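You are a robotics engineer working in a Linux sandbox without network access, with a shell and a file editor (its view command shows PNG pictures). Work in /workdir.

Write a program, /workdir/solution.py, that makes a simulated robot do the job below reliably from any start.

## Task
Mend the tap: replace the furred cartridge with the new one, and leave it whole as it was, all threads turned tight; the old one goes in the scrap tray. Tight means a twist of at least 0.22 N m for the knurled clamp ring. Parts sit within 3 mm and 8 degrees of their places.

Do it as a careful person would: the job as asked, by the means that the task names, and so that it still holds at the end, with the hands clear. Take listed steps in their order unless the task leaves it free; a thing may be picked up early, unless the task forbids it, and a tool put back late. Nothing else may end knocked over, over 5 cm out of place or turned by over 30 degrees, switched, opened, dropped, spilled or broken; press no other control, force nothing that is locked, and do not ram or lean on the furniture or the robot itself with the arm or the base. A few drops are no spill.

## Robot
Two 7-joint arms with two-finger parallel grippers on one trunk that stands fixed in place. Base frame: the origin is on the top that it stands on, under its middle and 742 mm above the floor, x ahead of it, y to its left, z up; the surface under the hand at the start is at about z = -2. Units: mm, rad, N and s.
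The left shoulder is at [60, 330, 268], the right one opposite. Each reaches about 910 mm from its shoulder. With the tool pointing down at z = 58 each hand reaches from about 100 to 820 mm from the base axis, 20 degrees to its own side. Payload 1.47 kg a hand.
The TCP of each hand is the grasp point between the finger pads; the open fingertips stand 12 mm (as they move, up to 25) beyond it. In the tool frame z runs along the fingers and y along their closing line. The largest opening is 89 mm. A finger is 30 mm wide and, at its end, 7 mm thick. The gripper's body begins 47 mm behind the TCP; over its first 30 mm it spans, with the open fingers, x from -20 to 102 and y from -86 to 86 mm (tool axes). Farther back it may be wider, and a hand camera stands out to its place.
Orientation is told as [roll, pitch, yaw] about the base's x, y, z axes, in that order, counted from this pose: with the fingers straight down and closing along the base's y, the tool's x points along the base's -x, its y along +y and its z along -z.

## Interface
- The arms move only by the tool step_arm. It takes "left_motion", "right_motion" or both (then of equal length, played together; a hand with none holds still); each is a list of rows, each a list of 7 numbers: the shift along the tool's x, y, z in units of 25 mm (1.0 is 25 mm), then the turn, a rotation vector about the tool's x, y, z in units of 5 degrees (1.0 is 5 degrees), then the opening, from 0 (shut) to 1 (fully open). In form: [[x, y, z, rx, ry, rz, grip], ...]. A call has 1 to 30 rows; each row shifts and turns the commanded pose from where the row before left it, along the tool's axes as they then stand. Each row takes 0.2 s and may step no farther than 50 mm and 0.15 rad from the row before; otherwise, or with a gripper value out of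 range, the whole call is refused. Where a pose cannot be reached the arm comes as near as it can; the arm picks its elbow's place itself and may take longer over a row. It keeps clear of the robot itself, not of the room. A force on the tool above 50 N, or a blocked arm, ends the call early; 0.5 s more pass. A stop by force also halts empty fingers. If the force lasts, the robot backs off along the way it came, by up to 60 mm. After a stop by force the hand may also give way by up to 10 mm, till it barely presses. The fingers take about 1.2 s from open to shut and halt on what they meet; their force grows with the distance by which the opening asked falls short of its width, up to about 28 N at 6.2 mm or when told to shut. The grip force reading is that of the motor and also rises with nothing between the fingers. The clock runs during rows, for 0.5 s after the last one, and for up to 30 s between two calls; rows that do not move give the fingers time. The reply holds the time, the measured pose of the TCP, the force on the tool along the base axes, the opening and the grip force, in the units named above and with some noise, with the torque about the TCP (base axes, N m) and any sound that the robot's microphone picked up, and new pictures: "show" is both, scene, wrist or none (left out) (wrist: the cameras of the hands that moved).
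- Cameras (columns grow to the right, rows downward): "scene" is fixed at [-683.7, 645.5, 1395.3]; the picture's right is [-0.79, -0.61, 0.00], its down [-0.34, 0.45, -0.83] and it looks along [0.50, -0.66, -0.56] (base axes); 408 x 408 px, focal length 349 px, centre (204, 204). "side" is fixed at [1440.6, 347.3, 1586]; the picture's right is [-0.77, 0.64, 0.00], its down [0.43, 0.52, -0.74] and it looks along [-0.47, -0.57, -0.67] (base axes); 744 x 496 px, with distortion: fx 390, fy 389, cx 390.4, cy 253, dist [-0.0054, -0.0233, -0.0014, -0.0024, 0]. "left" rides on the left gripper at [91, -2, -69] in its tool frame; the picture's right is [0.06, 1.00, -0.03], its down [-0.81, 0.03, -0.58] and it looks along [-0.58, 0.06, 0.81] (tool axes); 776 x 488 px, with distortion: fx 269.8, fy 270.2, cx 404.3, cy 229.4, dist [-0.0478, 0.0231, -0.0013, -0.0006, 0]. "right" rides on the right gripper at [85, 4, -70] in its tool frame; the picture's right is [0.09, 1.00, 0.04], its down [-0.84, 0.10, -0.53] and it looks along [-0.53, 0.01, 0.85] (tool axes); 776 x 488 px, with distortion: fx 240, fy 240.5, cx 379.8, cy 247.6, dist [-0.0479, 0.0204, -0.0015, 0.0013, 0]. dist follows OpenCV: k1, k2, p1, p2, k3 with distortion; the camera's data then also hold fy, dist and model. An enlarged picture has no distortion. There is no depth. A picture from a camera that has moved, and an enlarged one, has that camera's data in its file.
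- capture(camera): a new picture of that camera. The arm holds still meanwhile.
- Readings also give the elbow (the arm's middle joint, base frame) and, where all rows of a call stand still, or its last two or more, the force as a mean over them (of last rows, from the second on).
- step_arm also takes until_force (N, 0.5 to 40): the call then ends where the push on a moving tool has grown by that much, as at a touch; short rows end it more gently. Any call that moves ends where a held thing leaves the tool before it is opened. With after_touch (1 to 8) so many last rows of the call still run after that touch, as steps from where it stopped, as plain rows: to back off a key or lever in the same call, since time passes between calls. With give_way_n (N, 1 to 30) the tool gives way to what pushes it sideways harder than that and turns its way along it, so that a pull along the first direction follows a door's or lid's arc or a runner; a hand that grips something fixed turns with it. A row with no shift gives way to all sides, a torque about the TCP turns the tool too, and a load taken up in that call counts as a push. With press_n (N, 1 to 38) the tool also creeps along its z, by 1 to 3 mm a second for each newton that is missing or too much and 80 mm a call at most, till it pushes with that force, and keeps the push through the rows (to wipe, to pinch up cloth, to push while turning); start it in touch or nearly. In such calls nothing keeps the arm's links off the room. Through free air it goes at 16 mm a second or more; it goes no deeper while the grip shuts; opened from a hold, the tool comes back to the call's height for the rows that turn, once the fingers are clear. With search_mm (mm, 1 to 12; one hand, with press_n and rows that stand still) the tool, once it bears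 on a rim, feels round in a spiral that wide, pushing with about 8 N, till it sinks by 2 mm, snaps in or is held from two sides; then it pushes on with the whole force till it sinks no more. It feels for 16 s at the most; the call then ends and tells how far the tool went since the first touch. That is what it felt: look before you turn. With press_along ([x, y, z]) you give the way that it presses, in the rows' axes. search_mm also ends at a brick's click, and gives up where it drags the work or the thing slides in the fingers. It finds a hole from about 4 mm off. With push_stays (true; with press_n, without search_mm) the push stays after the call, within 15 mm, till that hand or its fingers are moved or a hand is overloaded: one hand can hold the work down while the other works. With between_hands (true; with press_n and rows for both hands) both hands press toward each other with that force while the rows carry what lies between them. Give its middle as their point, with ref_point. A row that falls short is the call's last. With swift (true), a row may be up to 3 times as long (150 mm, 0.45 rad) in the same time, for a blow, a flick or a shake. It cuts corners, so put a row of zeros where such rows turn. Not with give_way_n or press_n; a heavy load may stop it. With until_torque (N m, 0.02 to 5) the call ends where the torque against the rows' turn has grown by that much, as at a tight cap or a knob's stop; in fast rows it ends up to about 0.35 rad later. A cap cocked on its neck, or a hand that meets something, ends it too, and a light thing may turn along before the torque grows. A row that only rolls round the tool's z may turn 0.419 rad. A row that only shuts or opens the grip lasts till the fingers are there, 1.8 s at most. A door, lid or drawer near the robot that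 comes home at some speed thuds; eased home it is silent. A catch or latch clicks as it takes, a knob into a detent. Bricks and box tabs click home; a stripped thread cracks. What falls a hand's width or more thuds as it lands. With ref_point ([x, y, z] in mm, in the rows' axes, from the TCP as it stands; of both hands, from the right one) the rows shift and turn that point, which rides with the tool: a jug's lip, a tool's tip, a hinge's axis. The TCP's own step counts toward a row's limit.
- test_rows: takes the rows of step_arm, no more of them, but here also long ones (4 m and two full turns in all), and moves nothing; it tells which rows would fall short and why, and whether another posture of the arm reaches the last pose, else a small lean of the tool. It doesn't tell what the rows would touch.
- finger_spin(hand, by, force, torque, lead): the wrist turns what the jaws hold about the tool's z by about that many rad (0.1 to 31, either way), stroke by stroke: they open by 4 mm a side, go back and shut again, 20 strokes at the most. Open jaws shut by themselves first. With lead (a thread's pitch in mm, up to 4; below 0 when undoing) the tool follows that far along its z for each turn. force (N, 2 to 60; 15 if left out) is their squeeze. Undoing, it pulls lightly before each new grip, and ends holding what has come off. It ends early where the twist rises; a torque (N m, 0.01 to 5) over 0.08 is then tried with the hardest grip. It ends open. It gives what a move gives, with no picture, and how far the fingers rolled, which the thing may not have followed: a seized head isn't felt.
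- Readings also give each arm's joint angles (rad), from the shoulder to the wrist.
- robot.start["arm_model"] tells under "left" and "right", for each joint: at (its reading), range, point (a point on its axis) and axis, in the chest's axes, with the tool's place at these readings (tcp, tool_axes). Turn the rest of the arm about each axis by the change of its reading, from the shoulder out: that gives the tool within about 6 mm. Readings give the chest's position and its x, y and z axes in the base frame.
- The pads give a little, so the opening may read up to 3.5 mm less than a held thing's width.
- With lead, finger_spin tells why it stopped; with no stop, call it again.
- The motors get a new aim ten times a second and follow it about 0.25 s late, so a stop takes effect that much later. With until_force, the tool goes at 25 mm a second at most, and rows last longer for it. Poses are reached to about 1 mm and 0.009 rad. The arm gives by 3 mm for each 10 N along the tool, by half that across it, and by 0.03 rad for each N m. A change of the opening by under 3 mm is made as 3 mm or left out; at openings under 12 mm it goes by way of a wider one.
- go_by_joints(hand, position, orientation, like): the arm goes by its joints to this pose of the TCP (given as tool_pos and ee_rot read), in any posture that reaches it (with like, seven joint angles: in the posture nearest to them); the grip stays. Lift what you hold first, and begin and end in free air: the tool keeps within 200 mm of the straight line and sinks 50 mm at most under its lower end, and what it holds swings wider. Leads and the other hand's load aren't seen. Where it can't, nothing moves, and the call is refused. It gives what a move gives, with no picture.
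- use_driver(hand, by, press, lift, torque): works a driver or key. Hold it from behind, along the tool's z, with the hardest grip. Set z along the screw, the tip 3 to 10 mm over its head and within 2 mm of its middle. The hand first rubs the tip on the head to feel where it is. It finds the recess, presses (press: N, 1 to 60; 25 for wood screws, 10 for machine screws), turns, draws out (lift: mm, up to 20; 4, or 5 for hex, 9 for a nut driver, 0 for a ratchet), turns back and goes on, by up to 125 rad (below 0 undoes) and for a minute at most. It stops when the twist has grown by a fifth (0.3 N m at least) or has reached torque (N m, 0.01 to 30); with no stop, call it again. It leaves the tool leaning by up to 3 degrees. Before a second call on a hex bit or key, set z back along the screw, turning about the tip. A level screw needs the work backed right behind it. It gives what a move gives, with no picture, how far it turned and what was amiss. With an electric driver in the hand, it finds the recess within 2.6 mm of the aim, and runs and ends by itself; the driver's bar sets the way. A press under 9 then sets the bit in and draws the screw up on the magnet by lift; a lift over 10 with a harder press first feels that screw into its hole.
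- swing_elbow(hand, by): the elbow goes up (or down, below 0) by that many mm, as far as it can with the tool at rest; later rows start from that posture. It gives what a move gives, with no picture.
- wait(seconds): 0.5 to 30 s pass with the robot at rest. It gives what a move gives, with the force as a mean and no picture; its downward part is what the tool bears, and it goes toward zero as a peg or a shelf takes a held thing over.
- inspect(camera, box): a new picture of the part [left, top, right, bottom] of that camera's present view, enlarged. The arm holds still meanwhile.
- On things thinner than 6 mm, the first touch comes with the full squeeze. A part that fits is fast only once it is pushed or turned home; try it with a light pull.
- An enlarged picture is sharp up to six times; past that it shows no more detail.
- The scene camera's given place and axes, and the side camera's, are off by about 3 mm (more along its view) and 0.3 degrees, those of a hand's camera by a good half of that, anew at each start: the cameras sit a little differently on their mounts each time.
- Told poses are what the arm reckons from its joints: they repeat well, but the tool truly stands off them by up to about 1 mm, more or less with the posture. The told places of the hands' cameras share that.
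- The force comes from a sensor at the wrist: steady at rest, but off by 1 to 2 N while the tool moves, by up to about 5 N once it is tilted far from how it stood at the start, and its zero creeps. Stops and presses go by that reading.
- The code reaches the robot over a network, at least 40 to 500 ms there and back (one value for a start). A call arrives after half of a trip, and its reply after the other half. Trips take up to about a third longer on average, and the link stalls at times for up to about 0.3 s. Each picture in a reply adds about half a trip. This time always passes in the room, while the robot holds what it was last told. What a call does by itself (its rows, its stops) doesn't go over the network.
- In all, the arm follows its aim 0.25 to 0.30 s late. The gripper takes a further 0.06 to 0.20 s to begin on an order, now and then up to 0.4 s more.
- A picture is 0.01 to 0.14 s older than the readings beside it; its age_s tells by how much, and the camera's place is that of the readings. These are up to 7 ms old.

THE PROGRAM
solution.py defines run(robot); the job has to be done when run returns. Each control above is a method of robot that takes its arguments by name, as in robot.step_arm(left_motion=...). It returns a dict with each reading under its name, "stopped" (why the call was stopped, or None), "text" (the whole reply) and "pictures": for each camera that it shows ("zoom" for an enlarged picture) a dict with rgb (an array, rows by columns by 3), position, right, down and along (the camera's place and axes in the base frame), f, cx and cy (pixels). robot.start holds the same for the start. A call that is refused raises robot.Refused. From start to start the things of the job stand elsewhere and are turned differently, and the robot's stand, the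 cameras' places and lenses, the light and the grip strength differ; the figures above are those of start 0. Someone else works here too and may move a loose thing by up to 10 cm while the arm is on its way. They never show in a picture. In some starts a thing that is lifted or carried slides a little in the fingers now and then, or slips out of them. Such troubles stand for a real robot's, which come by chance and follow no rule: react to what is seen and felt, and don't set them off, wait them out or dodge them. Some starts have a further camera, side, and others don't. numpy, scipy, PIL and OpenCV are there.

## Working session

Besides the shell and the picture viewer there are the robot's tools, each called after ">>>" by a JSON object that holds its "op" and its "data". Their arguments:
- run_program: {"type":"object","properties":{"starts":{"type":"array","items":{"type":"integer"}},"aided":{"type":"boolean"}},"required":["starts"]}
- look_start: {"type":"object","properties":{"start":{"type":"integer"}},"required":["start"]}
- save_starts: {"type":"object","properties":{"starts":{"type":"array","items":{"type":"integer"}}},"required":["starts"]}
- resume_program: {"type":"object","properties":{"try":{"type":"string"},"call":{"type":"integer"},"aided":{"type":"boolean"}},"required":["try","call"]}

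Start 0 reads:
clock: 0.0
left_tool_pos: [391.7, 10.2, 410.2]
left_ee_rot: [-0.002, -0.002, 0.0]
left_ft_force: [0.0, 0.0, 0.0]
left_torque: [0.0, 0.0, 0.0]
left_width: 88.8
left_gripper_force: 0.1
left_joint angles: [0.656, -0.021, 0.11, 1.541, 0.002, 1.62, -2.375]
left_elbow: [93.1, 297.9, 562.1]
right_tool_pos: [326.9, -330.5, 356.8]
right_ee_rot: [0.0, 0.0, -0.002]
right_ft_force: [0.0, 0.1, -0.1]
right_torque: [-0.02, 0.01, 0.0]
right_width: 88.8
right_gripper_force: 0.1
right_joint angles: [1.117, -0.991, -0.59, 2.234, -0.496, 1.782, -2.489]
right_elbow: [-10.9, -542.0, 464.7]
chest position: [0.0, 0.1, 268.1]
chest axes: [[1.0, 0.0, 0.0], [0.0, 1.0, 0.0], [0.0, 0.0, 1.0]]
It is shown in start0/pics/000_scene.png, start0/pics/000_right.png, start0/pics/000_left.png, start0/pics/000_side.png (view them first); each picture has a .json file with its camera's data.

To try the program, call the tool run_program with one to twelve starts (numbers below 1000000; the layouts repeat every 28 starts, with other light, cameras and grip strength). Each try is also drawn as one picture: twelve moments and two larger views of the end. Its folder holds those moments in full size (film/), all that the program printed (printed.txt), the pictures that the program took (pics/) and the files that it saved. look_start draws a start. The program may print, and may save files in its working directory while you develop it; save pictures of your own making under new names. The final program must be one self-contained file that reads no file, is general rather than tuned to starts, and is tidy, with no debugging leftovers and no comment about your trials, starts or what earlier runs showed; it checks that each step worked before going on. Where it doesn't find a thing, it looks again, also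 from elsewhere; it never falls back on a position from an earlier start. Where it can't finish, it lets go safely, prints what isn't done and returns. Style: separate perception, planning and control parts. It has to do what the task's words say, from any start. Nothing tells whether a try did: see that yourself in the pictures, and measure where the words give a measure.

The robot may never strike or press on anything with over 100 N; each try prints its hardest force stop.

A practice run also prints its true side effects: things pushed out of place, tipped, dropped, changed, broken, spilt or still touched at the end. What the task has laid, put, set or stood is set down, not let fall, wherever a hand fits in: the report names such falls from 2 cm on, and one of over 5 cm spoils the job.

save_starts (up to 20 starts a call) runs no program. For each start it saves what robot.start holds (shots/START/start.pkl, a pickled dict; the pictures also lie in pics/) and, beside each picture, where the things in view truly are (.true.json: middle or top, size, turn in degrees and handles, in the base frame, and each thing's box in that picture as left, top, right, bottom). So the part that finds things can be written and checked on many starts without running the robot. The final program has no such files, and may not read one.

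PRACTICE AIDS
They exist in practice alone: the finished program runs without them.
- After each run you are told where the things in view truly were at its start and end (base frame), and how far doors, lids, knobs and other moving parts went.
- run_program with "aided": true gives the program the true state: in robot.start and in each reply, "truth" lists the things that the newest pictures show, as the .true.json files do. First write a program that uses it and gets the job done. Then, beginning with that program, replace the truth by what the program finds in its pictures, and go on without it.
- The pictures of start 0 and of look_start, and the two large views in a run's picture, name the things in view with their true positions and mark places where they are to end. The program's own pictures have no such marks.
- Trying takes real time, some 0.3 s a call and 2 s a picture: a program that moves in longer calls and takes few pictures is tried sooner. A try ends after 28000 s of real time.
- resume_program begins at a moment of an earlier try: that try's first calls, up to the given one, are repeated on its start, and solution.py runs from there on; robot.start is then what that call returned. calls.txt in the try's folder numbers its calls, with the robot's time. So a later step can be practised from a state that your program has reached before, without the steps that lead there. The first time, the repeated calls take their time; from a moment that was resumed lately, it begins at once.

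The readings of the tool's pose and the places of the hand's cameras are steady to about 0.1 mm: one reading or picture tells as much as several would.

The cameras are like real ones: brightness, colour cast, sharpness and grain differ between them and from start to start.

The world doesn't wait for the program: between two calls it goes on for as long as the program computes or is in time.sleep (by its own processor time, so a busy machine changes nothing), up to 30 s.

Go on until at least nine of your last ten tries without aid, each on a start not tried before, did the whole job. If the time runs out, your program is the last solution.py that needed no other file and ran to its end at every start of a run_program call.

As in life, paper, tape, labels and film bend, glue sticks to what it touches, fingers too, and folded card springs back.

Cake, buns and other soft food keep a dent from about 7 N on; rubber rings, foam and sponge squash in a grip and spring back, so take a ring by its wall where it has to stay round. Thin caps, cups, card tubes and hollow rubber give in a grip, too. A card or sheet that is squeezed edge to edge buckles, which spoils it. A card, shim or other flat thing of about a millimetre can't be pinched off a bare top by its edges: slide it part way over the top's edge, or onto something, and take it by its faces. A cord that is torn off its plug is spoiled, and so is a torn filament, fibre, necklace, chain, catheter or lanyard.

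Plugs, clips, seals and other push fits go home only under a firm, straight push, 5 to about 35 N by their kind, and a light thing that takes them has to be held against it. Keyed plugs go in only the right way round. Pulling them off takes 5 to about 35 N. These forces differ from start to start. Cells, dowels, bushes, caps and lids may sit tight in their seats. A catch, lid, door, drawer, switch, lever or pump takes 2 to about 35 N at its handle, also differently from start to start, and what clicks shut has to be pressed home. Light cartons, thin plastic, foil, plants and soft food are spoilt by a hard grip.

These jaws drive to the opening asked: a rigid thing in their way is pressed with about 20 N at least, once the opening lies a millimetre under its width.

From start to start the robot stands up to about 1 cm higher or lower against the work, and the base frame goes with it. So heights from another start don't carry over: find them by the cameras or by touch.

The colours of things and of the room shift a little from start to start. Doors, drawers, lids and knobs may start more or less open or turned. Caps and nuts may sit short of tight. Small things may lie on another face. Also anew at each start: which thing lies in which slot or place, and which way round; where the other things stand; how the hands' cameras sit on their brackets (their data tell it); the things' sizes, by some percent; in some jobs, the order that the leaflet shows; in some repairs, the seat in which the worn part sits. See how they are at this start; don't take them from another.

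```bash
cd /workdir; ls -laR . | head -50; nproc; free -g; python3 -V; for f in start0/pics/*.json; do echo $f; cat $f; echo; done
```

```text
.:
total 16
drwxr-xr-x  4 agent agent 4096 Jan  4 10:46 .
drwxr-xr-x 22 root  root  4096 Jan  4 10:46 ..
drwxr-xr-x  2 agent agent 4096 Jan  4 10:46 pics
drwxr-xr-x  3 agent agent 4096 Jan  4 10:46 start0

./pics:
total 8
drwxr-xr-x 2 agent agent 4096 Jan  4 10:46 .
drwxr-xr-x 4 agent agent 4096 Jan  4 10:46 ..

./start0:
total 12
drwxr-xr-x 3 agent agent 4096 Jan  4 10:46 .
drwxr-xr-x 4 agent agent 4096 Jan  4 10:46 ..
drwxr-xr-x 2 agent agent 4096 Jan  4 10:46 pics

./start0/pics:
total 1872
drwxr-xr-x 2 agent agent   4096 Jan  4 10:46 .
drwxr-xr-x 3 agent agent   4096 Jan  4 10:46 ..
-rw-r--r-- 1 agent agent    273 Jan  1  1970 000_left.json
-rw-r--r-- 1 agent agent 485620 Jan  1  1970 000_left.png
-rw-r--r-- 1 agent agent    275 Jan  1  1970 000_right.json
-rw-r--r-- 1 agent agent 542834 Jan  1  1970 000_right.png
-rw-r--r-- 1 agent agent    198 Jan  1  1970 000_scene.json
-rw-r--r-- 1 agent agent 278020 Jan  1  1970 000_scene.png
-rw-r--r-- 1 agent agent    278 Jan  1  1970 000_side.json
-rw-r--r-- 1 agent agent 577540 Jan  1  1970 000_side.png
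2
               total        used        free      shared  buff/cache   available
Mem:               3           0           3           0           0           3
Swap:              0           0           0
Python 3.13.15
start0/pics/000_left.json
{"position": [301.3, 8.2, 479.2], "right": [-0.0641, 0.9974, 0.0324], "down": [0.8118, 0.0333, 0.5831], "along": [0.5805, 0.0638, -0.8118], "f": 269.8, "cx": 404.3, "cy": 229.4, "fy": 270.2, "dist": [-0.0478, 0.0231, -0.0013, -0.0006, 0], "model": "radial", "age_s": 0.019}
start0/pics/000_right.json
{"position": [241.4, -326.0, 427.2], "right": [-0.0893, 0.9953, -0.0391], "down": [0.844, 0.0965, 0.5275], "along": [0.5287, 0.0141, -0.8486], "f": 240.0, "cx": 379.8, "cy": 247.6, "fy": 240.5, "dist": [-0.0479, 0.0204, -0.0015, 0.0013, 0], "model": "radial", "age_s": 0.016}
start0/pics/000_scene.json
{"position": [-683.7, 645.5, 1395.3], "right": [-0.7935, -0.6086, 0.0], "down": [-0.3418, 0.4456, -0.8274], "along": [0.5035, -0.6565, -0.5616], "f": 349.1, "cx": 204.0, "cy": 204.0, "age_s": 0.017}
start0/pics/000_side.json
{"position": [1440.6, 347.3, 1586.0], "right": [-0.7673, 0.6413, 0.0], "down": [0.4325, 0.5174, -0.7384], "along": [-0.4736, -0.5666, -0.6743], "f": 390.0, "cx": 390.4, "cy": 253.0, "fy": 389.0, "dist": [-0.0054, -0.0233, -0.0014, -0.0024, 0], "model": "radial", "age_s": 0.037}
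```

View /workdir/start0/pics/000_scene.png

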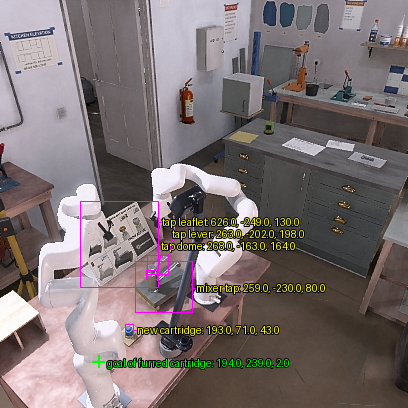

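View /workdir/start0/pics/000_right.png

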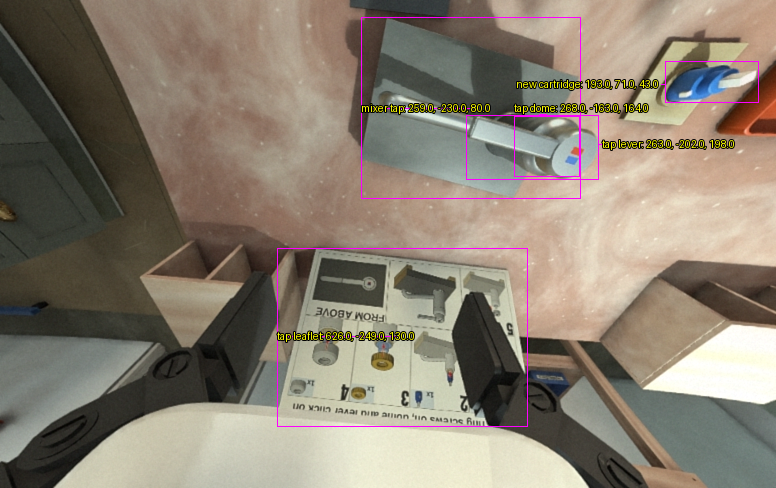

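View /workdir/start0/pics/000_left.png

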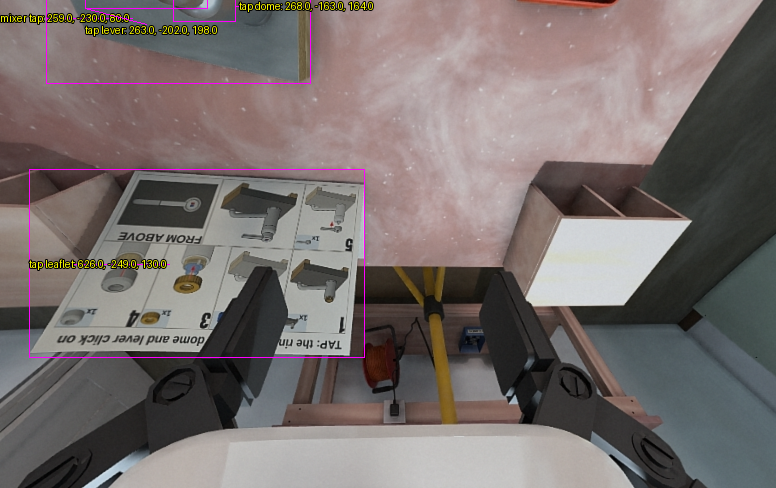

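View /workdir/start0/pics/000_side.png

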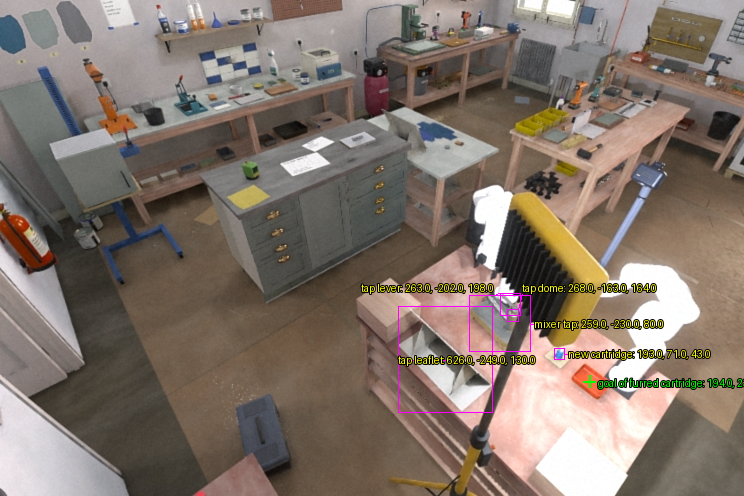

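>>> {"op": "save_starts", "data": {"starts": [0,1,2,3,4,5,6,7,8,9,10,11,12,13]}}

```text
shots/0: start.pkl, pics/000_scene.true.json, pics/000_right.true.json, pics/000_left.true.json, pics/000_side.true.json
shots/1: start.pkl, pics/000_scene.true.json, pics/000_right.true.json, pics/000_left.true.json, pics/000_side.true.json
shots/2: start.pkl, pics/000_scene.true.json, pics/000_right.true.json, pics/000_left.true.json, pics/000_side.true.json
shots/3: start.pkl, pics/000_scene.true.json, pics/000_right.true.json, pics/000_left.true.json, pics/000_side.true.json
shots/4: start.pkl, pics/000_scene.true.json, pics/000_right.true.json, pics/000_left.true.json, pics/000_side.true.json
shots/5: start.pkl, pics/000_scene.true.json, pics/000_right.true.json, pics/000_left.true.json, pics/000_side.true.json
shots/6: start.pkl, pics/000_scene.true.json, pics/000_right.true.json, pics/000_left.true.json, pics/000_side.true.json
shots/7: start.pkl, pics/000_scene.true.json, pics/000_right.true.json, pics/000_left.true.json, pics/000_side.true.json
shots/8: start.pkl, pics/000_scene.true.json, pics/000_right.true.json, pics/000_left.true.json, pics/000_side.true.json
shots/9: start.pkl, pics/000_scene.true.json, pics/000_right.true.json, pics/000_left.true.json, pics/000_side.true.json
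shots/10: start.pkl, pics/000_scene.true.json, pics/000_right.true.json, pics/000_left.true.json, pics/000_side.true.json
shots/11: start.pkl, pics/000_scene.true.json, pics/000_right.true.json, pics/000_left.true.json, pics/000_side.true.json
shots/12: start.pkl, pics/000_scene.true.json, pics/000_right.true.json, pics/000_left.true.json, pics/000_side.true.json
shots/13: start.pkl, pics/000_scene.true.json, pics/000_right.true.json, pics/000_left.true.json, pics/000_side.true.json
```

```bash
cd /workdir; ls shots/0 shots/0/pics; for f in shots/0/pics/*.true.json; do echo $f; cat $f; echo; done; python3 -c "
import pickle
d=pickle.load(open('shots/0/start.pkl','rb'))
for k,v in d.items():
    if k=='pictures':
        for c,p in v.items(): print(c,{a:(b if a!='rgb' else b.shape) for a,b in p.items()})
    else: print(k,':',v)
"; pip list 2>/dev/null
```

```text
shots/0:
pics
start.pkl

shots/0/pics:
000_left.json
000_left.png
000_left.true.json
000_right.json
000_right.png
000_right.true.json
000_scene.json
000_scene.png
000_scene.true.json
000_side.json
000_side.png
000_side.true.json
shots/0/pics/000_left.true.json
{"time_s": 0.0, "things": [{"name": "mixer tap", "centre": [259.0, -230.0, 80.0], "size": [250.0, 163.0, 165.0], "yaw": -98.0, "tilt": 0, "foot_top_z": [-2.0, 163.0], "box": [46, -49, 310, 83]}, {"name": "new cartridge", "centre": [193.0, 71.0, 43.0], "size": [33.0, 36.0, 67.0], "yaw": 38.0, "tilt": 0, "foot_top_z": [9.0, 77.0]}, {"name": "tap dome", "centre": [268.0, -163.0, 164.0], "size": [54.0, 54.0, 29.0], "yaw": -98.0, "tilt": 0, "foot_top_z": [150.0, 179.0], "box": [173, -36, 235, 21]}, {"name": "tap lever", "centre": [263.0, -202.0, 198.0], "size": [121.0, 42.0, 34.0], "yaw": -98.0, "tilt": 0, "foot_top_z": [182.0, 215.0], "box": [85, -44, 207, 8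]}, {"name": "scrap tray", "top": [194.0, 239.0, 2.0], "size": [123.0, 94.0], "yaw": -90.0}, {"name": "tap leaflet", "centre": [626.0, -249.0, 130.0], "size": [420.0, 193.0, 265.0], "yaw": -91.0, "tilt": 0, "foot_top_z": [-2.0, 263.0], "box": [29, 169, 364, 357]}]}
shots/0/pics/000_right.true.json
{"time_s": 0.0, "things": [{"name": "mixer tap", "centre": [259.0, -230.0, 80.0], "size": [250.0, 163.0, 165.0], "yaw": -98.0, "tilt": 0, "foot_top_z": [-2.0, 163.0], "box": [361, 17, 580, 198]}, {"name": "new cartridge", "centre": [193.0, 71.0, 43.0], "size": [33.0, 36.0, 67.0], "yaw": 38.0, "tilt": 0, "foot_top_z": [9.0, 77.0], "box": [665, 61, 758, 102]}, {"name": "tap dome", "centre": [268.0, -163.0, 164.0], "size": [54.0, 54.0, 29.0], "yaw": -98.0, "tilt": 0, "foot_top_z": [150.0, 179.0], "box": [514, 116, 579, 176]}, {"name": "tap lever", "centre": [263.0, -202.0, 198.0], "size": [121.0, 42.0, 34.0], "yaw": -98.0, "tilt": 0, "foot_top_z": [182.0, 215.0], "box": [466, 115, 598, 179]}, {"name": "scrap tray", "top": [194.0, 239.0, 2.0], "size": [123.0, 94.0], "yaw": -90.0}, {"name": "tap leaflet", "centre": [626.0, -249.0, 130.0], "size": [420.0, 193.0, 265.0], "yaw": -91.0, "tilt": 0, "foot_top_z": [-2.0, 263.0], "box": [277, 248, 527, 426]}]}
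shots/0/pics/000_scene.true.json
{"time_s": 0.0, "things": [{"name": "mixer tap", "centre": [259.0, -230.0, 80.0], "size": [250.0, 163.0, 165.0], "yaw": -98.0, "tilt": 0, "foot_top_z": [-2.0, 163.0], "box": [135, 261, 192, 312]}, {"name": "new cartridge", "centre": [193.0, 71.0, 43.0], "size": [33.0, 36.0, 67.0], "yaw": 38.0, "tilt": 0, "foot_top_z": [9.0, 77.0], "box": [125, 324, 133, 337]}, {"name": "tap dome", "centre": [268.0, -163.0, 164.0], "size": [54.0, 54.0, 29.0], "yaw": -98.0, "tilt": 0, "foot_top_z": [150.0, 179.0], "box": [146, 270, 157, 279]}, {"name": "tap lever", "centre": [263.0, -202.0, 198.0], "size": [121.0, 42.0, 34.0], "yaw": -98.0, "tilt": 0, "foot_top_z": [182.0, 215.0], "box": [147, 255, 168, 274]}, {"name": "scrap tray", "top": [194.0, 239.0, 2.0], "size": [123.0, 94.0], "yaw": -90.0}, {"name": "tap leaflet", "centre": [626.0, -249.0, 130.0], "size": [420.0, 193.0, 265.0], "yaw": -91.0, "tilt": 0, "foot_top_z": [-2.0, 263.0], "box": [80, 201, 158, 287]}]}
shots/0/pics/000_side.true.json
{"time_s": 0.0, "things": [{"name": "mixer tap", "centre": [259.0, -230.0, 80.0], "size": [250.0, 163.0, 165.0], "yaw": -98.0, "tilt": 0, "foot_top_z": [-2.0, 163.0], "box": [469, 295, 530, 351]}, {"name": "new cartridge", "centre": [193.0, 71.0, 43.0], "size": [33.0, 36.0, 67.0], "yaw": 38.0, "tilt": 0, "foot_top_z": [9.0, 77.0], "box": [554, 348, 564, 359]}, {"name": "tap dome", "centre": [268.0, -163.0, 164.0], "size": [54.0, 54.0, 29.0], "yaw": -98.0, "tilt": 0, "foot_top_z": [150.0, 179.0], "box": [507, 309, 518, 321]}, {"name": "tap lever", "centre": [263.0, -202.0, 198.0], "size": [121.0, 42.0, 34.0], "yaw": -98.0, "tilt": 0, "foot_top_z": [182.0, 215.0], "box": [500, 293, 520, 315]}, {"name": "scrap tray", "top": [194.0, 239.0, 2.0], "size": [123.0, 94.0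], "yaw": -90.0}, {"name": "tap leaflet", "centre": [626.0, -249.0, 130.0], "size": [420.0, 193.0, 265.0], "yaw": -91.0, "tilt": 0, "foot_top_z": [-2.0, 263.0], "box": [398, 306, 492, 412]}]}
stopped : None
text : clock: 0.0
left_tool_pos: [391.7, 10.2, 410.2]
left_ee_rot: [-0.002, -0.002, 0.0]
left_ft_force: [0.0, 0.0, 0.0]
left_torque: [0.0, 0.0, 0.0]
left_width: 88.8
left_gripper_force: 0.1
left_joint angles: [0.656, -0.021, 0.11, 1.541, 0.002, 1.62, -2.375]
left_elbow: [93.1, 297.9, 562.1]
right_tool_pos: [326.9, -330.5, 356.8]
right_ee_rot: [0.0, 0.0, -0.002]
right_ft_force: [0.0, 0.1, -0.1]
right_torque: [-0.02, 0.01, 0.0]
right_width: 88.8
right_gripper_force: 0.1
right_joint angles: [1.117, -0.991, -0.59, 2.234, -0.496, 1.782, -2.489]
right_elbow: [-10.9, -542.0, 464.7]
chest position: [0.0, 0.1, 268.1]
chest axes: [[1.0, 0.0, 0.0], [0.0, 1.0, 0.0], [0.0, 0.0, 1.0]]
clock : 0.0
left_tool_pos : [391.7, 10.2, 410.2]
left_ee_rot : [-0.002, -0.002, 0.0]
left_ft_force : [0.0, 0.0, 0.0]
left_torque : [0.0, 0.0, 0.0]
left_width : 88.8
left_gripper_force : 0.1
left_joint angles : [0.656, -0.021, 0.11, 1.541, 0.002, 1.62, -2.375]
left_elbow : [93.1, 297.9, 562.1]
right_tool_pos : [326.9, -330.5, 356.8]
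right_ee_rot : [0.0, 0.0, -0.002]
right_ft_force : [0.0, 0.1, -0.1]
right_torque : [-0.02, 0.01, 0.0]
right_width : 88.8
right_gripper_force : 0.1
right_joint angles : [1.117, -0.991, -0.59, 2.234, -0.496, 1.782, -2.489]
right_elbow : [-10.9, -542.0, 464.7]
chest position : [0.0, 0.1, 268.1]
chest axes : [[1.0, 0.0, 0.0], [0.0, 1.0, 0.0], [0.0, 0.0, 1.0]]
scene {'position': array([-683.7,  645.5, 1395.3]), 'right': array([-0.7935, -0.6086,  0.    ]), 'down': array([-0.3418,  0.4456, -0.8274]), 'along': array([ 0.5035, -0.6565, -0.5616]), 'f': 349.1, 'cx': 204.0, 'cy': 204.0, 'age_s': 0.017, 'rgb': (408, 408, 3)}
right {'position': array([ 241.4, -326. ,  427.2]), 'right': array([-0.0893,  0.9953, -0.0391]), 'down': array([0.844 , 0.0965, 0.5275]), 'along': array([ 0.5287,  0.0141, -0.8486]), 'f': 240.0, 'cx': 379.8, 'cy': 247.6, 'fy': 240.5, 'dist': array([-0.0479,  0.0204, -0.0015,  0.0013,  0.    ]), 'model': 'radial', 'age_s': 0.016, 'rgb': (488, 776, 3)}
left {'position': array([301.3,   8.2, 479.2]), 'right': array([-0.0641,  0.9974,  0.0324]), 'down': array([0.8118, 0.0333, 0.5831]), 'along': array([ 0.5805,  0.0638, -0.8118]), 'f': 269.8, 'cx': 404.3, 'cy': 229.4, 'fy': 270.2, 'dist': array([-0.0478,  0.0231, -0.0013, -0.0006,  0.    ]), 'model': 'radial', 'age_s': 0.019, 'rgb': (488, 776, 3)}
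side {'position': array([1440.6,  347.3, 1586. ]), 'right': array([-0.7673,  0.6413,  0.    ]), 'down': array([ 0.4325,  0.5174, -0.7384]), 'along': array([-0.4736, -0.5666, -0.6743]), 'f': 390.0, 'cx': 390.4, 'cy': 253.0, 'fy': 389.0, 'dist': array([-0.0054, -0.0233, -0.0014, -0.0024,  0.    ]), 'model': 'radial', 'age_s': 0.037, 'rgb': (496, 744, 3)}
arm_model : {'left': {'at': [0.65607, -0.02182, 0.10926, 1.54182, 0.00157, 1.61932, -2.37609], 'range': [[-3.05433, 3.05433], [-2.02458, 2.05949], [-3.05433, 3.05433], [-0.05236, 3.15905], [-3.05433, 3.05433], [-1.65806, 3.10669], [-3.05433, 3.05433]], 'point': [[60.0, 330.0, 0.0], [60.0, 330.0, 0.0], [55.0, 333.9, 293.0], [92.8, 297.5, 294.1], [336.5, 63.1, 388.8], [336.5, 63.1, 388.8], [391.5, 10.4, 292.0]], 'axis': [[0.0, 0.0, -1.0], [0.61, 0.7924, 0.0], [0.0172, -0.0133, -0.9998], [0.6928, 0.7211, 0.0024], [-0.7201, 0.692, -0.0506], [0.6928, 0.7211, 0.0007], [-0.0021, 0.001, 1.0]], 'slides': [False, False, False, False, False, False, False], 'tcp': [391.8, 10.2, 142.2], 'tool_axes': [[-1.0, 0.0, -0.0021], [0.0, 1.0, -0.001], [0.0021, -0.001, -1.0]]}, 'right': {'at': [1.11649, -0.99065, -0.58957, 2.23367, -0.49637, 1.78285, -2.48901], 'range': [[-3.05433, 3.05433], [-2.02458, 2.05949], [-3.05433, 3.05433], [-0.05236, 3.15905], [-3.05433, 3.05433], [-1.65806, 3.10669], [-3.05433, 3.05433]], 'point': [[60.0, -330.0, 0.0], [60.0, -330.0, 0.0], [-47.6, -550.2, 160.7], [-10.8, -541.5, 197.2], [266.4, -376.5, 335.9], [266.4, -376.5, 335.9], [326.8, -330.5, 238.9]], 'axis': [[0.0, 0.0, 1.0], [-0.8985, 0.4389, 0.0], [-0.3671, -0.7515, 0.5482], [-0.613, 0.6387, 0.465], [0.7773, 0.5928, 0.2106], [-0.6063, 0.7953, -0.0006], [0.0005, -0.0004, -1.0]], 'slides': [False, False, False, False, False, False, False], 'tcp': [326.9, -330.5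, 89.1], 'tool_axes': [[-1.0, 0.0012, -0.0005], [0.0012, 1.0, -0.0004], [0.0005, -0.0004, -1.0]]}}
```

>>> {"op": "save_starts", "data": {"starts": [14,15,16,17,18,19,20,21,22,23,24,25,26,27]}}

```text
shots/14: start.pkl, pics/000_scene.true.json, pics/000_right.true.json, pics/000_left.true.json, pics/000_side.true.json
shots/15: start.pkl, pics/000_scene.true.json, pics/000_right.true.json, pics/000_left.true.json, pics/000_side.true.json
shots/16: start.pkl, pics/000_scene.true.json, pics/000_right.true.json, pics/000_left.true.json, pics/000_side.true.json
shots/17: start.pkl, pics/000_scene.true.json, pics/000_right.true.json, pics/000_left.true.json, pics/000_side.true.json
shots/18: start.pkl, pics/000_scene.true.json, pics/000_right.true.json, pics/000_left.true.json, pics/000_side.true.json
shots/19: start.pkl, pics/000_scene.true.json, pics/000_right.true.json, pics/000_left.true.json, pics/000_side.true.json
shots/20: start.pkl, pics/000_scene.true.json, pics/000_right.true.json, pics/000_left.true.json, pics/000_side.true.json
shots/21: start.pkl, pics/000_scene.true.json, pics/000_right.true.json, pics/000_left.true.json, pics/000_side.true.json
shots/22: start.pkl, pics/000_scene.true.json, pics/000_right.true.json, pics/000_left.true.json, pics/000_side.true.json
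shots/23: start.pkl, pics/000_scene.true.json, pics/000_right.true.json, pics/000_left.true.json, pics/000_side.true.json
shots/24: start.pkl, pics/000_scene.true.json, pics/000_right.true.json, pics/000_left.true.json, pics/000_side.true.json
shots/25: start.pkl, pics/000_scene.true.json, pics/000_right.true.json, pics/000_left.true.json, pics/000_side.true.json
shots/26: start.pkl, pics/000_scene.true.json, pics/000_right.true.json, pics/000_left.true.json, pics/000_side.true.json
shots/27: start.pkl, pics/000_scene.true.json, pics/000_right.true.json, pics/000_left.true.json, pics/000_side.true.json
```

```bash
cd /workdir; cat > lst.py <<'E'
import json,pickle,glob,os
for s in sorted(int(os.path.basename(p)) for p in glob.glob('shots/*')):
    d=pickle.load(open(f'shots/{s}/start.pkl','rb'))
    T=json.load(open(f'shots/{s}/pics/000_left.true.json'))['things']
    print(s,list(d['pictures']),d['left_tool_pos'],d['right_tool_pos'],d['left_ee_rot'],d['right_ee_rot'])
    for t in T: print('    ',t['name'],t.get('centre',t.get('top')),t['size'],t['yaw'],t.get('tilt'),t.get('foot_top_z'))
E
python3 lst.py; python3 -c "import cv2,scipy,numpy;print(cv2.__version__,scipy.__version__,numpy.__version__)"; python3 -c "import torch"; python3 -c "import matplotlib"; python3 -c "import numba"; which gcc g++ cc
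```

```text
0 ['scene', 'right', 'left', 'side'] [391.7, 10.2, 410.2] [326.9, -330.5, 356.8] [-0.002, -0.002, 0.0] [0.0, 0.0, -0.002]
     mixer tap [259.0, -230.0, 80.0] [250.0, 163.0, 165.0] -98.0 0 [-2.0, 163.0]
     new cartridge [193.0, 71.0, 43.0] [33.0, 36.0, 67.0] 38.0 0 [9.0, 77.0]
     tap dome [268.0, -163.0, 164.0] [54.0, 54.0, 29.0] -98.0 0 [150.0, 179.0]
     tap lever [263.0, -202.0, 198.0] [121.0, 42.0, 34.0] -98.0 0 [182.0, 215.0]
     scrap tray [194.0, 239.0, 2.0] [123.0, 94.0] -90.0 None None
     tap leaflet [626.0, -249.0, 130.0] [420.0, 193.0, 265.0] -91.0 0 [-2.0, 263.0]
1 ['scene', 'right', 'left', 'side'] [320.9, 7.4, 493.0] [269.8, -284.6, 517.9] [0.002, 0.0, 0.003] [0.0, 0.0, -0.001]
     mixer tap [322.0, -257.0, 86.0] [274.0, 179.0, 182.0] -84.0 0 [-4.0, 177.0]
     new cartridge [197.0, 98.0, 45.0] [37.0, 40.0, 74.0] -15.0 0 [8.0, 82.0]
     tap dome [314.0, -184.0, 178.0] [59.0, 59.0, 32.0] -84.0 0 [163.0, 194.0]
     tap lever [319.0, -227.0, 216.0] [133.0, 46.0, 37.0] -84.0 0 [197.0, 235.0]
     scrap tray [211.0, 266.0, -1.0] [128.0, 99.0] -107.0 None None
2 ['scene', 'right', 'left', 'side'] [304.3, 246.4, 443.1] [317.6, -39.1, 376.7] [-0.002, 0.002, 0.0] [0.0, 0.0, -0.002]
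     mixer tap [283.0, -88.0, 76.0] [245.0, 160.0, 162.0] -59.0 0 [-5.0, 157.0]
     new cartridge [222.0, 300.0, 39.0] [33.0, 35.0, 66.0] -24.0 0 [6.0, 72.0]
     tap dome [248.0, -31.0, 158.0] [53.0, 53.0, 28.0] -59.0 0 [144.0, 172.0]
     tap lever [269.0, -64.0, 192.0] [118.0, 41.0, 33.0] -59.0 0 [175.0, 208.0]
     scrap tray [189.0, 507.0, -1.0] [130.0, 105.0] -64.0 None None
     tap leaflet [638.0, -15.0, 128.0] [420.0, 193.0, 265.0] -89.0 0 [-5.0, 260.0]
3 ['scene', 'right', 'left', 'side'] [319.7, 226.1, 426.3] [371.6, -121.8, 365.9] [0.0, 0.0, 0.002] [0.0, -0.001, 0.002]
     mixer tap [188.0, -104.0, 76.0] [242.0, 158.0, 160.0] -96.0 0 [-4.0, 156.0]
     new cartridge [254.0, 242.0, 40.0] [32.0, 35.0, 65.0] -55.0 0 [7.0, 72.0]
     tap dome [195.0, -39.0, 157.0] [52.0, 52.0, 28.0] -96.0 0 [143.0, 171.0]
     tap lever [191.0, -77.0, 190.0] [117.0, 41.0, 33.0] -96.0 0 [174.0, 207.0]
     scrap tray [253.0, 400.0, 0.0] [121.0, 104.0] -90.0 None None
     tap leaflet [649.0, -122.0, 129.0] [420.0, 193.0, 265.0] -84.0 0 [-4.0, 261.0]
     cartridge stand [255.0, 243.0, 5.0] [84.0, 84.0, 19.0] -86.0 0 [-4.0, 15.0]
4 ['scene', 'right', 'left', 'side'] [375.7, 111.4, 407.8] [339.7, -195.0, 451.2] [0.002, 0.0, 0.0] [0.0, 0.0, -0.002]
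     mixer tap [306.0, -216.0, 77.0] [255.0, 167.0, 169.0] -126.0 0 [-7.0, 162.0]
     new cartridge [235.0, 149.0, 39.0] [34.0, 37.0, 69.0] 152.0 0 [5.0, 73.0]
     tap dome [346.0, -161.0, 163.0] [55.0, 55.0, 29.0] -126.0 0 [148.0, 178.0]
     tap lever [323.0, -193.0, 198.0] [123.0, 43.0, 34.0] -126.0 0 [181.0, 215.0]
     scrap tray [208.0, 328.0, -3.0] [125.0, 103.0] -93.0 None None
     cartridge stand [235.0, 149.0, 3.0] [88.0, 88.0, 20.0] -92.0 0 [-7.0, 13.0]
     tap leaflet [591.0, -193.0, 126.0] [420.0, 193.0, 265.0] -88.0 0 [-7.0, 258.0]
5 ['scene', 'right', 'left', 'side'] [392.8, 431.9, 419.9] [433.7, -329.7, 419.2] [0.0, -0.002, -0.002] [0.002, 0.0, 0.0]
     mixer tap [268.0, 369.0, 82.0] [261.0, 171.0, 173.0] 83.0 0 [-4.0, 169.0]
     new cartridge [250.0, 32.0, 43.0] [35.0, 38.0, 70.0] -65.0 0 [8.0, 78.0]
     tap dome [259.0, 299.0, 170.0] [56.0, 56.0, 30.0] 83.0 0 [155.0, 185.0]
     tap lever [264.0, 339.0, 206.0] [126.0, 44.0, 35.0] 83.0 0 [188.0, 224.0]
     scrap tray [198.0, -159.0, 0.0] [124.0, 100.0] 88.0 None None
6 ['scene', 'right', 'left', 'side'] [383.4, 416.8, 354.8] [461.8, -21.4, 353.0] [0.0, 0.0, 0.0] [-0.002, 0.0, 0.0]
     mixer tap [249.0, 173.0, 71.0] [244.0, 160.0, 162.0] 22.0 0 [-10.0, 152.0]
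     new cartridge [167.0, -15.0, 34.0] [33.0, 35.0, 66.0] -71.0 0 [1.0, 67.0]
     tap dome [188.0, 149.0, 153.0] [53.0, 53.0, 28.0] 22.0 0 [139.0, 167.0]
     tap lever [224.0, 163.0, 186.0] [118.0, 41.0, 33.0] 22.0 0 [170.0, 203.0]
     scrap tray [182.0, -157.0, -6.0] [124.0, 106.0] 89.0 None None
7 ['scene', 'right', 'left', 'side'] [370.8, 126.1, 505.7] [351.2, -172.8, 495.8] [0.0, 0.0, 0.0] [0.0, 0.0, 0.0]
     mixer tap [269.0, -180.0, 85.0] [266.0, 174.0, 176.0] -4.0 0 [-3.0, 173.0]
     new cartridge [216.0, 200.0, 45.0] [36.0, 39.0, 72.0] 93.0 0 [9.0, 81.0]
     tap dome [197.0, -175.0, 174.0] [57.0, 57.0, 31.0] -4.0 0 [159.0, 190.0]
     tap lever [239.0, -178.0, 211.0] [129.0, 45.0, 36.0] -4.0 0 [193.0, 229.0]
     scrap tray [251.0, 352.0, 1.0] [124.0, 96.0] -101.0 None None
8 ['scene', 'right', 'left', 'side'] [379.6, 96.4, 413.8] [343.9, -187.7, 458.4] [0.0, 0.0, -0.002] [0.0, 0.0, -0.002]
     mixer tap [318.0, -164.0, 85.0] [272.0, 178.0, 180.0] -154.0 0 [-5.0, 175.0]
     new cartridge [256.0, 167.0, 44.0] [36.0, 39.0, 73.0] 5.0 0 [7.0, 81.0]
     tap dome [383.0, -131.0, 176.0] [59.0, 59.0, 31.0] -154.0 0 [160.0, 192.0]
     tap lever [345.0, -150.0, 213.0] [132.0, 46.0, 37.0] -154.0 0 [195.0, 232.0]
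     scrap tray [228.0, 362.0, -1.0] [123.0, 96.0] -77.0 None None
     cartridge stand [257.0, 169.0, 5.0] [94.0, 94.0, 21.0] -83.0 0 [-5.0, 16.0]
9 ['scene', 'right', 'left', 'side'] [372.0, 123.5, 471.7] [334.7, -202.0, 419.2] [0.0, 0.0, 0.003] [0.002, 0.0, 0.0]
     mixer tap [393.0, -197.0, 83.0] [265.0, 173.0, 175.0] -87.0 0 [-5.0, 170.0]
     new cartridge [224.0, 92.0, 43.0] [35.0, 38.0, 71.0] -7.0 0 [7.0, 79.0]
     tap dome [389.0, -126.0, 172.0] [57.0, 57.0, 31.0] -87.0 0 [156.0, 187.0]
     tap lever [391.0, -168.0, 208.0] [128.0, 45.0, 36.0] -87.0 0 [190.0, 226.0]
     scrap tray [231.0, 290.0, -1.0] [129.0, 94.0] -84.0 None None
10 ['scene', 'right', 'left', 'side'] [392.1, 10.3, 393.7] [355.1, -376.6, 362.3] [0.0, 0.0, 0.002] [0.0, 0.0, 0.002]
     mixer tap [162.0, -156.0, 82.0] [250.0, 164.0, 166.0] -2.0 0 [0.0, 165.0]
     new cartridge [230.0, 128.0, 45.0] [33.0, 36.0, 67.0] 148.0 0 [11.0, 79.0]
     tap dome [95.0, -154.0, 166.0] [54.0, 54.0, 29.0] -2.0 0 [152.0, 181.0]
     tap lever [134.0, -155.0, 201.0] [121.0, 42.0, 34.0] -2.0 0 [184.0, 218.0]
     scrap tray [267.0, 274.0, 4.0] [119.0, 105.0] -90.0 None None
     cartridge stand [229.0, 127.0, 9.0] [87.0, 87.0, 19.0] -82.0 0 [0.0, 19.0]
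11 ['scene', 'right', 'left', 'side'] [391.3, -24.3, 402.8] [365.5, -500.2, 483.9] [0.0, 0.0, 0.002] [0.0, 0.002, 0.0]
     mixer tap [315.0, -325.0, 81.0] [267.0, 174.0, 176.0] -120.0 0 [-7.0, 169.0]
     new cartridge [219.0, 10.0, 41.0] [36.0, 39.0, 72.0] -135.0 0 [5.0, 77.0]
     tap dome [351.0, -264.0, 171.0] [57.0, 57.0, 31.0] -120.0 0 [155.0, 186.0]
     tap lever [330.0, -300.0, 207.0] [129.0, 45.0, 36.0] -120.0 0 [189.0, 225.0]
     scrap tray [215.0, 204.0, -3.0] [115.0, 93.0] -86.0 None None
     cartridge stand [219.0, 9.0, 3.0] [92.0, 92.0, 21.0] -91.0 0 [-7.0, 13.0]
12 ['scene', 'right', 'left', 'side'] [318.1, 34.5, 407.0] [374.9, -339.4, 403.4] [0.002, 0.0, -0.002] [0.0, 0.0, 0.0]
     mixer tap [384.0, -198.0, 75.0] [241.0, 157.0, 159.0] -59.0 0 [-5.0, 154.0]
     new cartridge [127.0, 13.0, 39.0] [32.0, 35.0, 65.0] 63.0 0 [6.0, 71.0]
     tap dome [350.0, -143.0, 156.0] [52.0, 52.0, 28.0] -59.0 0 [142.0, 169.0]
     tap lever [370.0, -175.0, 189.0] [116.0, 41.0, 33.0] -59.0 0 [172.0, 205.0]
     scrap tray [35.0, 149.0, -1.0] [114.0, 104.0] -60.0 None None
     tap leaflet [614.0, 26.0, 128.0] [420.0, 193.0, 265.0] -52.0 0 [-5.0, 261.0]
13 ['scene', 'right', 'left', 'side'] [319.2, 30.8, 378.5] [377.5, -268.2, 446.9] [-0.004, -0.002, 0.002] [0.0, 0.0, -0.002]
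     mixer tap [303.0, -212.0, 79.0] [266.0, 174.0, 176.0] -130.0 0 [-9.0, 167.0]
     new cartridge [218.0, 42.0, 39.0] [36.0, 39.0, 71.0] -160.0 0 [4.0, 75.0]
     tap dome [349.0, -157.0, 168.0] [57.0, 57.0, 31.0] -130.0 0 [153.0, 184.0]
     tap lever [322.0, -189.0, 205.0] [128.0, 45.0, 36.0] -130.0 0 [187.0, 223.0]
     scrap tray [215.0, 221.0, -4.0] [117.0, 101.0] -80.0 None None
     cartridge stand [218.0, 40.0, 2.0] [92.0, 92.0, 20.0] -82.0 0 [-9.0, 12.0]
     tap leaflet [603.0, -254.0, 124.0] [420.0, 193.0, 265.0] -95.0 0 [-9.0, 257.0]
     scrap tray [215.0, 221.0, 9.0] [126.0, 111.0, 36.0] -80.0 0 [-9.0, 27.0]
14 ['scene', 'right', 'left', 'side'] [68.4, 730.5, 429.3] [386.5, 62.1, 337.7] [-0.001, 0.0, 0.0] [0.0, 0.0, 0.0]
     mixer tap [277.0, 461.0, 79.0] [251.0, 164.0, 166.0] 62.0 0 [-4.0, 162.0]
     new cartridge [219.0, 10.0, 41.0] [34.0, 36.0, 68.0] 69.0 0 [7.0, 75.0]
     tap dome [244.0, 402.0, 163.0] [54.0, 54.0, 29.0] 62.0 0 [148.0, 178.0]
     tap lever [263.0, 437.0, 198.0] [122.0, 43.0, 34.0] 62.0 0 [180.0, 215.0]
     scrap tray [197.0, -183.0, -1.0] [118.0, 106.0] 91.0 None None
     cartridge stand [218.0, 11.0, 5.0] [87.0, 87.0, 19.0] 59.0 0 [-4.0, 15.0]
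15 ['scene', 'right', 'left', 'side'] [379.0, 98.2, 397.9] [433.4, -330.2, 398.5] [0.0, 0.0, 0.0] [0.0, 0.0, 0.0]
     mixer tap [270.0, -177.0, 88.0] [279.0, 183.0, 185.0] -82.0 0 [-5.0, 180.0]
     new cartridge [192.0, 167.0, 46.0] [37.0, 41.0, 75.0] 42.0 0 [8.0, 83.0]
     tap dome [260.0, -103.0, 181.0] [60.0, 60.0, 32.0] -82.0 0 [165.0, 198.0]
     tap lever [266.0, -146.0, 220.0] [135.0, 47.0, 38.0] -82.0 0 [201.0, 239.0]
     scrap tray [199.0, 339.0, -1.0] [114.0, 105.0] -108.0 None None
     tap leaflet [590.0, -108.0, 128.0] [420.0, 193.0, 265.0] -89.0 0 [-5.0, 261.0]
     cartridge stand [192.0, 169.0, 6.0] [97.0, 97.0, 21.0] -78.0 0 [-5.0, 17.0]
16 ['scene', 'right', 'left', 'side'] [355.8, 164.2, 455.7] [351.9, -172.5, 377.7] [0.0, 0.0, 0.0] [0.0, 0.0, -0.002]
     mixer tap [297.0, -174.0, 78.0] [251.0, 164.0, 166.0] -85.0 0 [-5.0, 161.0]
     new cartridge [244.0, 312.0, 40.0] [34.0, 36.0, 68.0] -27.0 0 [6.0, 74.0]
     tap dome [291.0, -107.0, 162.0] [54.0, 54.0, 29.0] -85.0 0 [147.0, 176.0]
     tap lever [295.0, -146.0, 196.0] [121.0, 43.0, 34.0] -85.0 0 [179.0, 213.0]
     scrap tray [240.0, 465.0, -1.0] [111.0, 99.0] -102.0 None None
     tap leaflet [661.0, -43.0, 127.0] [420.0, 193.0, 265.0] -94.0 0 [-5.0, 260.0]
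17 ['scene', 'right', 'left', 'side'] [320.5, -1.4, 494.4] [286.1, -267.6, 435.3] [-0.002, 0.0, 0.0] [0.002, 0.0, 0.0]
     mixer tap [322.0, -232.0, 85.0] [260.0, 170.0, 172.0] -73.0 0 [-1.0, 171.0]
     new cartridge [204.0, 10.0, 46.0] [35.0, 38.0, 70.0] -6.0 0 [11.0, 81.0]
     tap dome [302.0, -165.0, 172.0] [56.0, 56.0, 30.0] -73.0 0 [157.0, 187.0]
     tap lever [314.0, -205.0, 208.0] [126.0, 44.0, 35.0] -73.0 0 [191.0, 226.0]
     scrap tray [228.0, 214.0, 3.0] [114.0, 95.0] -109.0 None None
18 ['scene', 'right', 'left', 'side'] [327.5, 326.8, 438.4] [461.8, -32.9, 393.4] [0.0, 0.0, -0.002] [0.002, -0.002, -0.004]
     mixer tap [260.0, 172.0, 74.0] [254.0, 166.0, 168.0] 92.0 0 [-10.0, 158.0]
     new cartridge [129.0, -27.0, 36.0] [34.0, 37.0, 68.0] -175.0 0 [2.0, 70.0]
     tap dome [262.0, 104.0, 159.0] [55.0, 55.0, 29.0] 92.0 0 [145.0, 174.0]
     tap lever [261.0, 144.0, 194.0] [123.0, 43.0, 34.0] 92.0 0 [177.0, 212.0]
     scrap tray [125.0, -170.0, -6.0] [123.0, 98.0] 91.0 None None
19 ['scene', 'right', 'left', 'side'] [390.6, -27.1, 396.1] [414.8, -463.7, 401.1] [0.0, 0.0, 0.0] [0.0, 0.002, -0.002]
     mixer tap [312.0, -367.0, 81.0] [250.0, 164.0, 166.0] -24.0 0 [-2.0, 163.0]
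     new cartridge [227.0, 50.0, 43.0] [34.0, 36.0, 67.0] -105.0 0 [9.0, 77.0]
     tap dome [251.0, -340.0, 165.0] [54.0, 54.0, 29.0] -24.0 0 [150.0, 179.0]
     tap lever [287.0, -356.0, 199.0] [121.0, 42.0, 34.0] -24.0 0 [182.0, 216.0]
     scrap tray [198.0, 224.0, 2.0] [122.0, 93.0] -55.0 None None
     cartridge stand [228.0, 50.0, 7.0] [87.0, 87.0, 19.0] -93.0 0 [-2.0, 17.0]
     tap leaflet [647.0, -253.0, 130.0] [420.0, 193.0, 265.0] -88.0 0 [-2.0, 263.0]
20 ['scene', 'right', 'left', 'side'] [320.0, 18.8, 475.5] [290.2, -262.7, 448.9] [0.002, 0.0, 0.002] [0.0, 0.0, 0.002]
     mixer tap [270.0, -219.0, 80.0] [269.0, 176.0, 178.0] -80.0 0 [-9.0, 168.0]
     new cartridge [162.0, 36.0, 39.0] [36.0, 39.0, 72.0] 73.0 0 [3.0, 75.0]
     tap dome [257.0, -148.0, 170.0] [58.0, 58.0, 31.0] -80.0 0 [154.0, 185.0]
     tap lever [264.0, -189.0, 207.0] [130.0, 45.0, 36.0] -80.0 0 [188.0, 225.0]
     scrap tray [182.0, 183.0, -5.0] [116.0, 98.0] -100.0 None None
21 ['scene', 'right', 'left', 'side'] [391.4, 17.7, 444.1] [282.2, -271.9, 487.9] [0.0, 0.0, 0.002] [0.0, 0.0, 0.002]
     mixer tap [242.0, -225.0, 76.0] [256.0, 167.0, 169.0] -83.0 0 [-8.0, 161.0]
     new cartridge [166.0, 22.0, 38.0] [34.0, 37.0, 69.0] -128.0 0 [3.0, 72.0]
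     tap dome [235.0, -156.0, 162.0] [55.0, 55.0, 30.0] -83.0 0 [147.0, 177.0]
     tap lever [239.0, -196.0, 197.0] [124.0, 43.0, 35.0] -83.0 0 [180.0, 214.0]
     scrap tray [164.0, 163.0, -4.0] [119.0, 103.0] -86.0 None None
22 ['scene', 'right', 'left', 'side'] [305.4, 244.8, 408.3] [383.9, -78.5, 412.3] [0.0, 0.0, 0.0] [-0.002, 0.0, -0.002]
     mixer tap [197.0, -104.0, 75.0] [247.0, 162.0, 164.0] -62.0 0 [-6.0, 157.0]
     new cartridge [152.0, 235.0, 38.0] [33.0, 36.0, 67.0] 164.0 0 [5.0, 72.0]
     tap dome [166.0, -46.0, 158.0] [53.0, 53.0, 29.0] -62.0 0 [144.0, 173.0]
     tap lever [184.0, -80.0, 192.0] [120.0, 42.0, 33.0] -62.0 0 [176.0, 209.0]
     scrap tray [216.0, 461.0, -3.0] [114.0, 98.0] -59.0 None None
     tap leaflet [597.0, -68.0, 126.0] [420.0, 193.0, 265.0] -92.0 0 [-6.0, 259.0]
     cartridge stand [152.0, 233.0, 3.0] [86.0, 86.0, 19.0] -95.0 0 [-6.0, 13.0]
23 ['scene', 'right', 'left', 'side'] [385.1, 74.2, 414.5] [354.5, -297.6, 410.6] [0.0, -0.002, 0.002] [0.0, -0.001, 0.0]
     mixer tap [318.0, -191.0, 80.0] [259.0, 169.0, 171.0] -97.0 0 [-5.0, 166.0]
     new cartridge [222.0, 67.0, 42.0] [35.0, 38.0, 70.0] 14.0 0 [7.0, 76.0]
     tap dome [326.0, -122.0, 167.0] [56.0, 56.0, 30.0] -97.0 0 [152.0, 182.0]
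     tap lever [321.0, -162.0, 203.0] [125.0, 44.0, 35.0] -97.0 0 [185.0, 220.0]
     scrap tray [249.0, 228.0, -1.0] [118.0, 107.0] -69.0 None None
     cartridge stand [222.0, 68.0, 5.0] [90.0, 90.0, 20.0] -95.0 0 [-5.0, 15.0]
     tap leaflet [649.0, -215.0, 127.0] [420.0, 193.0, 265.0] -83.0 0 [-5.0, 260.0]
24 ['scene', 'right', 'left', 'side'] [353.8, 165.3, 392.6] [327.1, -329.9, 392.3] [-0.002, 0.0, -0.002] [0.0, 0.0, 0.0]
     mixer tap [185.0, -143.0, 77.0] [251.0, 164.0, 166.0] -95.0 0 [-6.0, 160.0]
     new cartridge [288.0, 192.0, 40.0] [34.0, 36.0, 68.0] -100.0 0 [6.0, 73.0]
     tap dome [190.0, -76.0, 162.0] [54.0, 54.0, 29.0] -95.0 0 [147.0, 176.0]
     tap lever [187.0, -115.0, 196.0] [121.0, 42.0, 34.0] -95.0 0 [179.0, 213.0]
     scrap tray [333.0, 360.0, -2.0] [120.0, 108.0] -101.0 None None
     cartridge stand [289.0, 191.0, 4.0] [87.0, 87.0, 19.0] -72.0 0 [-6.0, 14.0]
     scrap tray [333.0, 360.0, 11.0] [130.0, 119.0, 34.0] -101.0 0 [-6.0, 28.0]
25 ['scene', 'right', 'left', 'side'] [318.1, 39.8, 417.3] [370.2, -278.1, 346.3] [0.0, 0.0, 0.0] [0.0, -0.002, 0.0]
     mixer tap [298.0, -211.0, 70.0] [240.0, 157.0, 159.0] -73.0 0 [-9.0, 150.0]
     new cartridge [235.0, 96.0, 34.0] [32.0, 35.0, 65.0] -11.0 0 [2.0, 66.0]
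     tap dome [279.0, -150.0, 151.0] [52.0, 52.0, 28.0] -73.0 0 [137.0, 165.0]
     tap lever [290.0, -186.0, 184.0] [116.0, 41.0, 33.0] -73.0 0 [167.0, 200.0]
     scrap tray [261.0, 274.0, -5.0] [121.0, 99.0] -98.0 None None
     tap leaflet [638.0, -264.0, 123.0] [420.0, 193.0, 265.0] -92.0 0 [-9.0, 256.0]
     cartridge stand [235.0, 97.0, 0.0] [83.0, 83.0, 18.0] -67.0 0 [-9.0, 9.0]
26 ['scene', 'right', 'left', 'side'] [375.8, 270.2, 348.3] [384.5, -74.8, 378.2] [0.0, 0.0, 0.0] [0.0, 0.0, 0.0]
     mixer tap [222.0, -79.0, 73.0] [244.0, 160.0, 162.0] -35.0 0 [-8.0, 153.0]
     new cartridge [188.0, 267.0, 36.0] [33.0, 35.0, 66.0] 76.0 0 [3.0, 69.0]
     tap dome [168.0, -42.0, 154.0] [52.0, 52.0, 28.0] -35.0 0 [140.0, 169.0]
     tap lever [199.0, -64.0, 188.0] [118.0, 41.0, 33.0] -35.0 0 [171.0, 205.0]
     scrap tray [199.0, 447.0, -4.0] [126.0, 107.0] -123.0 None None
     cartridge stand [187.0, 267.0, 1.0] [85.0, 85.0, 19.0] -111.0 0 [-8.0, 11.0]
     tap leaflet [640.0, 28.0, 124.0] [420.0, 193.0, 265.0] -86.0 0 [-8.0, 257.0]
     scrap tray [199.0, 447.0, 10.0] [137.0, 118.0, 36.0] -123.0 0 [-8.0, 28.0]
27 ['scene', 'right', 'left', 'side'] [335.7, 202.2, 372.6] [374.1, -115.4, 397.0] [-0.004, 0.0, 0.002] [0.0, -0.001, 0.0]
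     mixer tap [260.0, 179.0, 72.0] [243.0, 159.0, 161.0] 85.0 0 [-8.0, 153.0]
     new cartridge [195.0, -197.0, 36.0] [33.0, 35.0, 65.0] 85.0 0 [3.0, 68.0]
     tap dome [255.0, 114.0, 154.0] [52.0, 52.0, 28.0] 85.0 0 [140.0, 168.0]
     tap lever [258.0, 152.0, 187.0] [118.0, 41.0, 33.0] 85.0 0 [171.0, 203.0]
     scrap tray [233.0, -338.0, -4.0] [112.0, 93.0] 78.0 None None
     cartridge stand [193.0, -197.0, 1.0] [84.0, 84.0, 19.0] 79.0 0 [-8.0, 10.0]
4.12.0 1.16.1 2.3.5Traceback (most recent call last):
  File "<string>", line 1, in <module>
    import torch
ModuleNotFoundError: No module named 'torch'
Traceback (most recent call last):
  File "<string>", line 1, in <module>
    import matplotlib
ModuleNotFoundError: No module named 'matplotlib'
Traceback (most recent call last):
  File "<string>", line 1, in <module>
    import numba
ModuleNotFoundError: No module named 'numba'
which: no gcc in (/usr/local/sbin:/usr/local/bin:/usr/sbin:/usr/bin:/sbin:/bin)
which: no g++ in (/usr/local/sbin:/usr/local/bin:/usr/sbin:/usr/bin:/sbin:/bin)
which: no cc in (/usr/local/sbin:/usr/local/bin:/usr/sbin:/usr/bin:/sbin:/bin)
```

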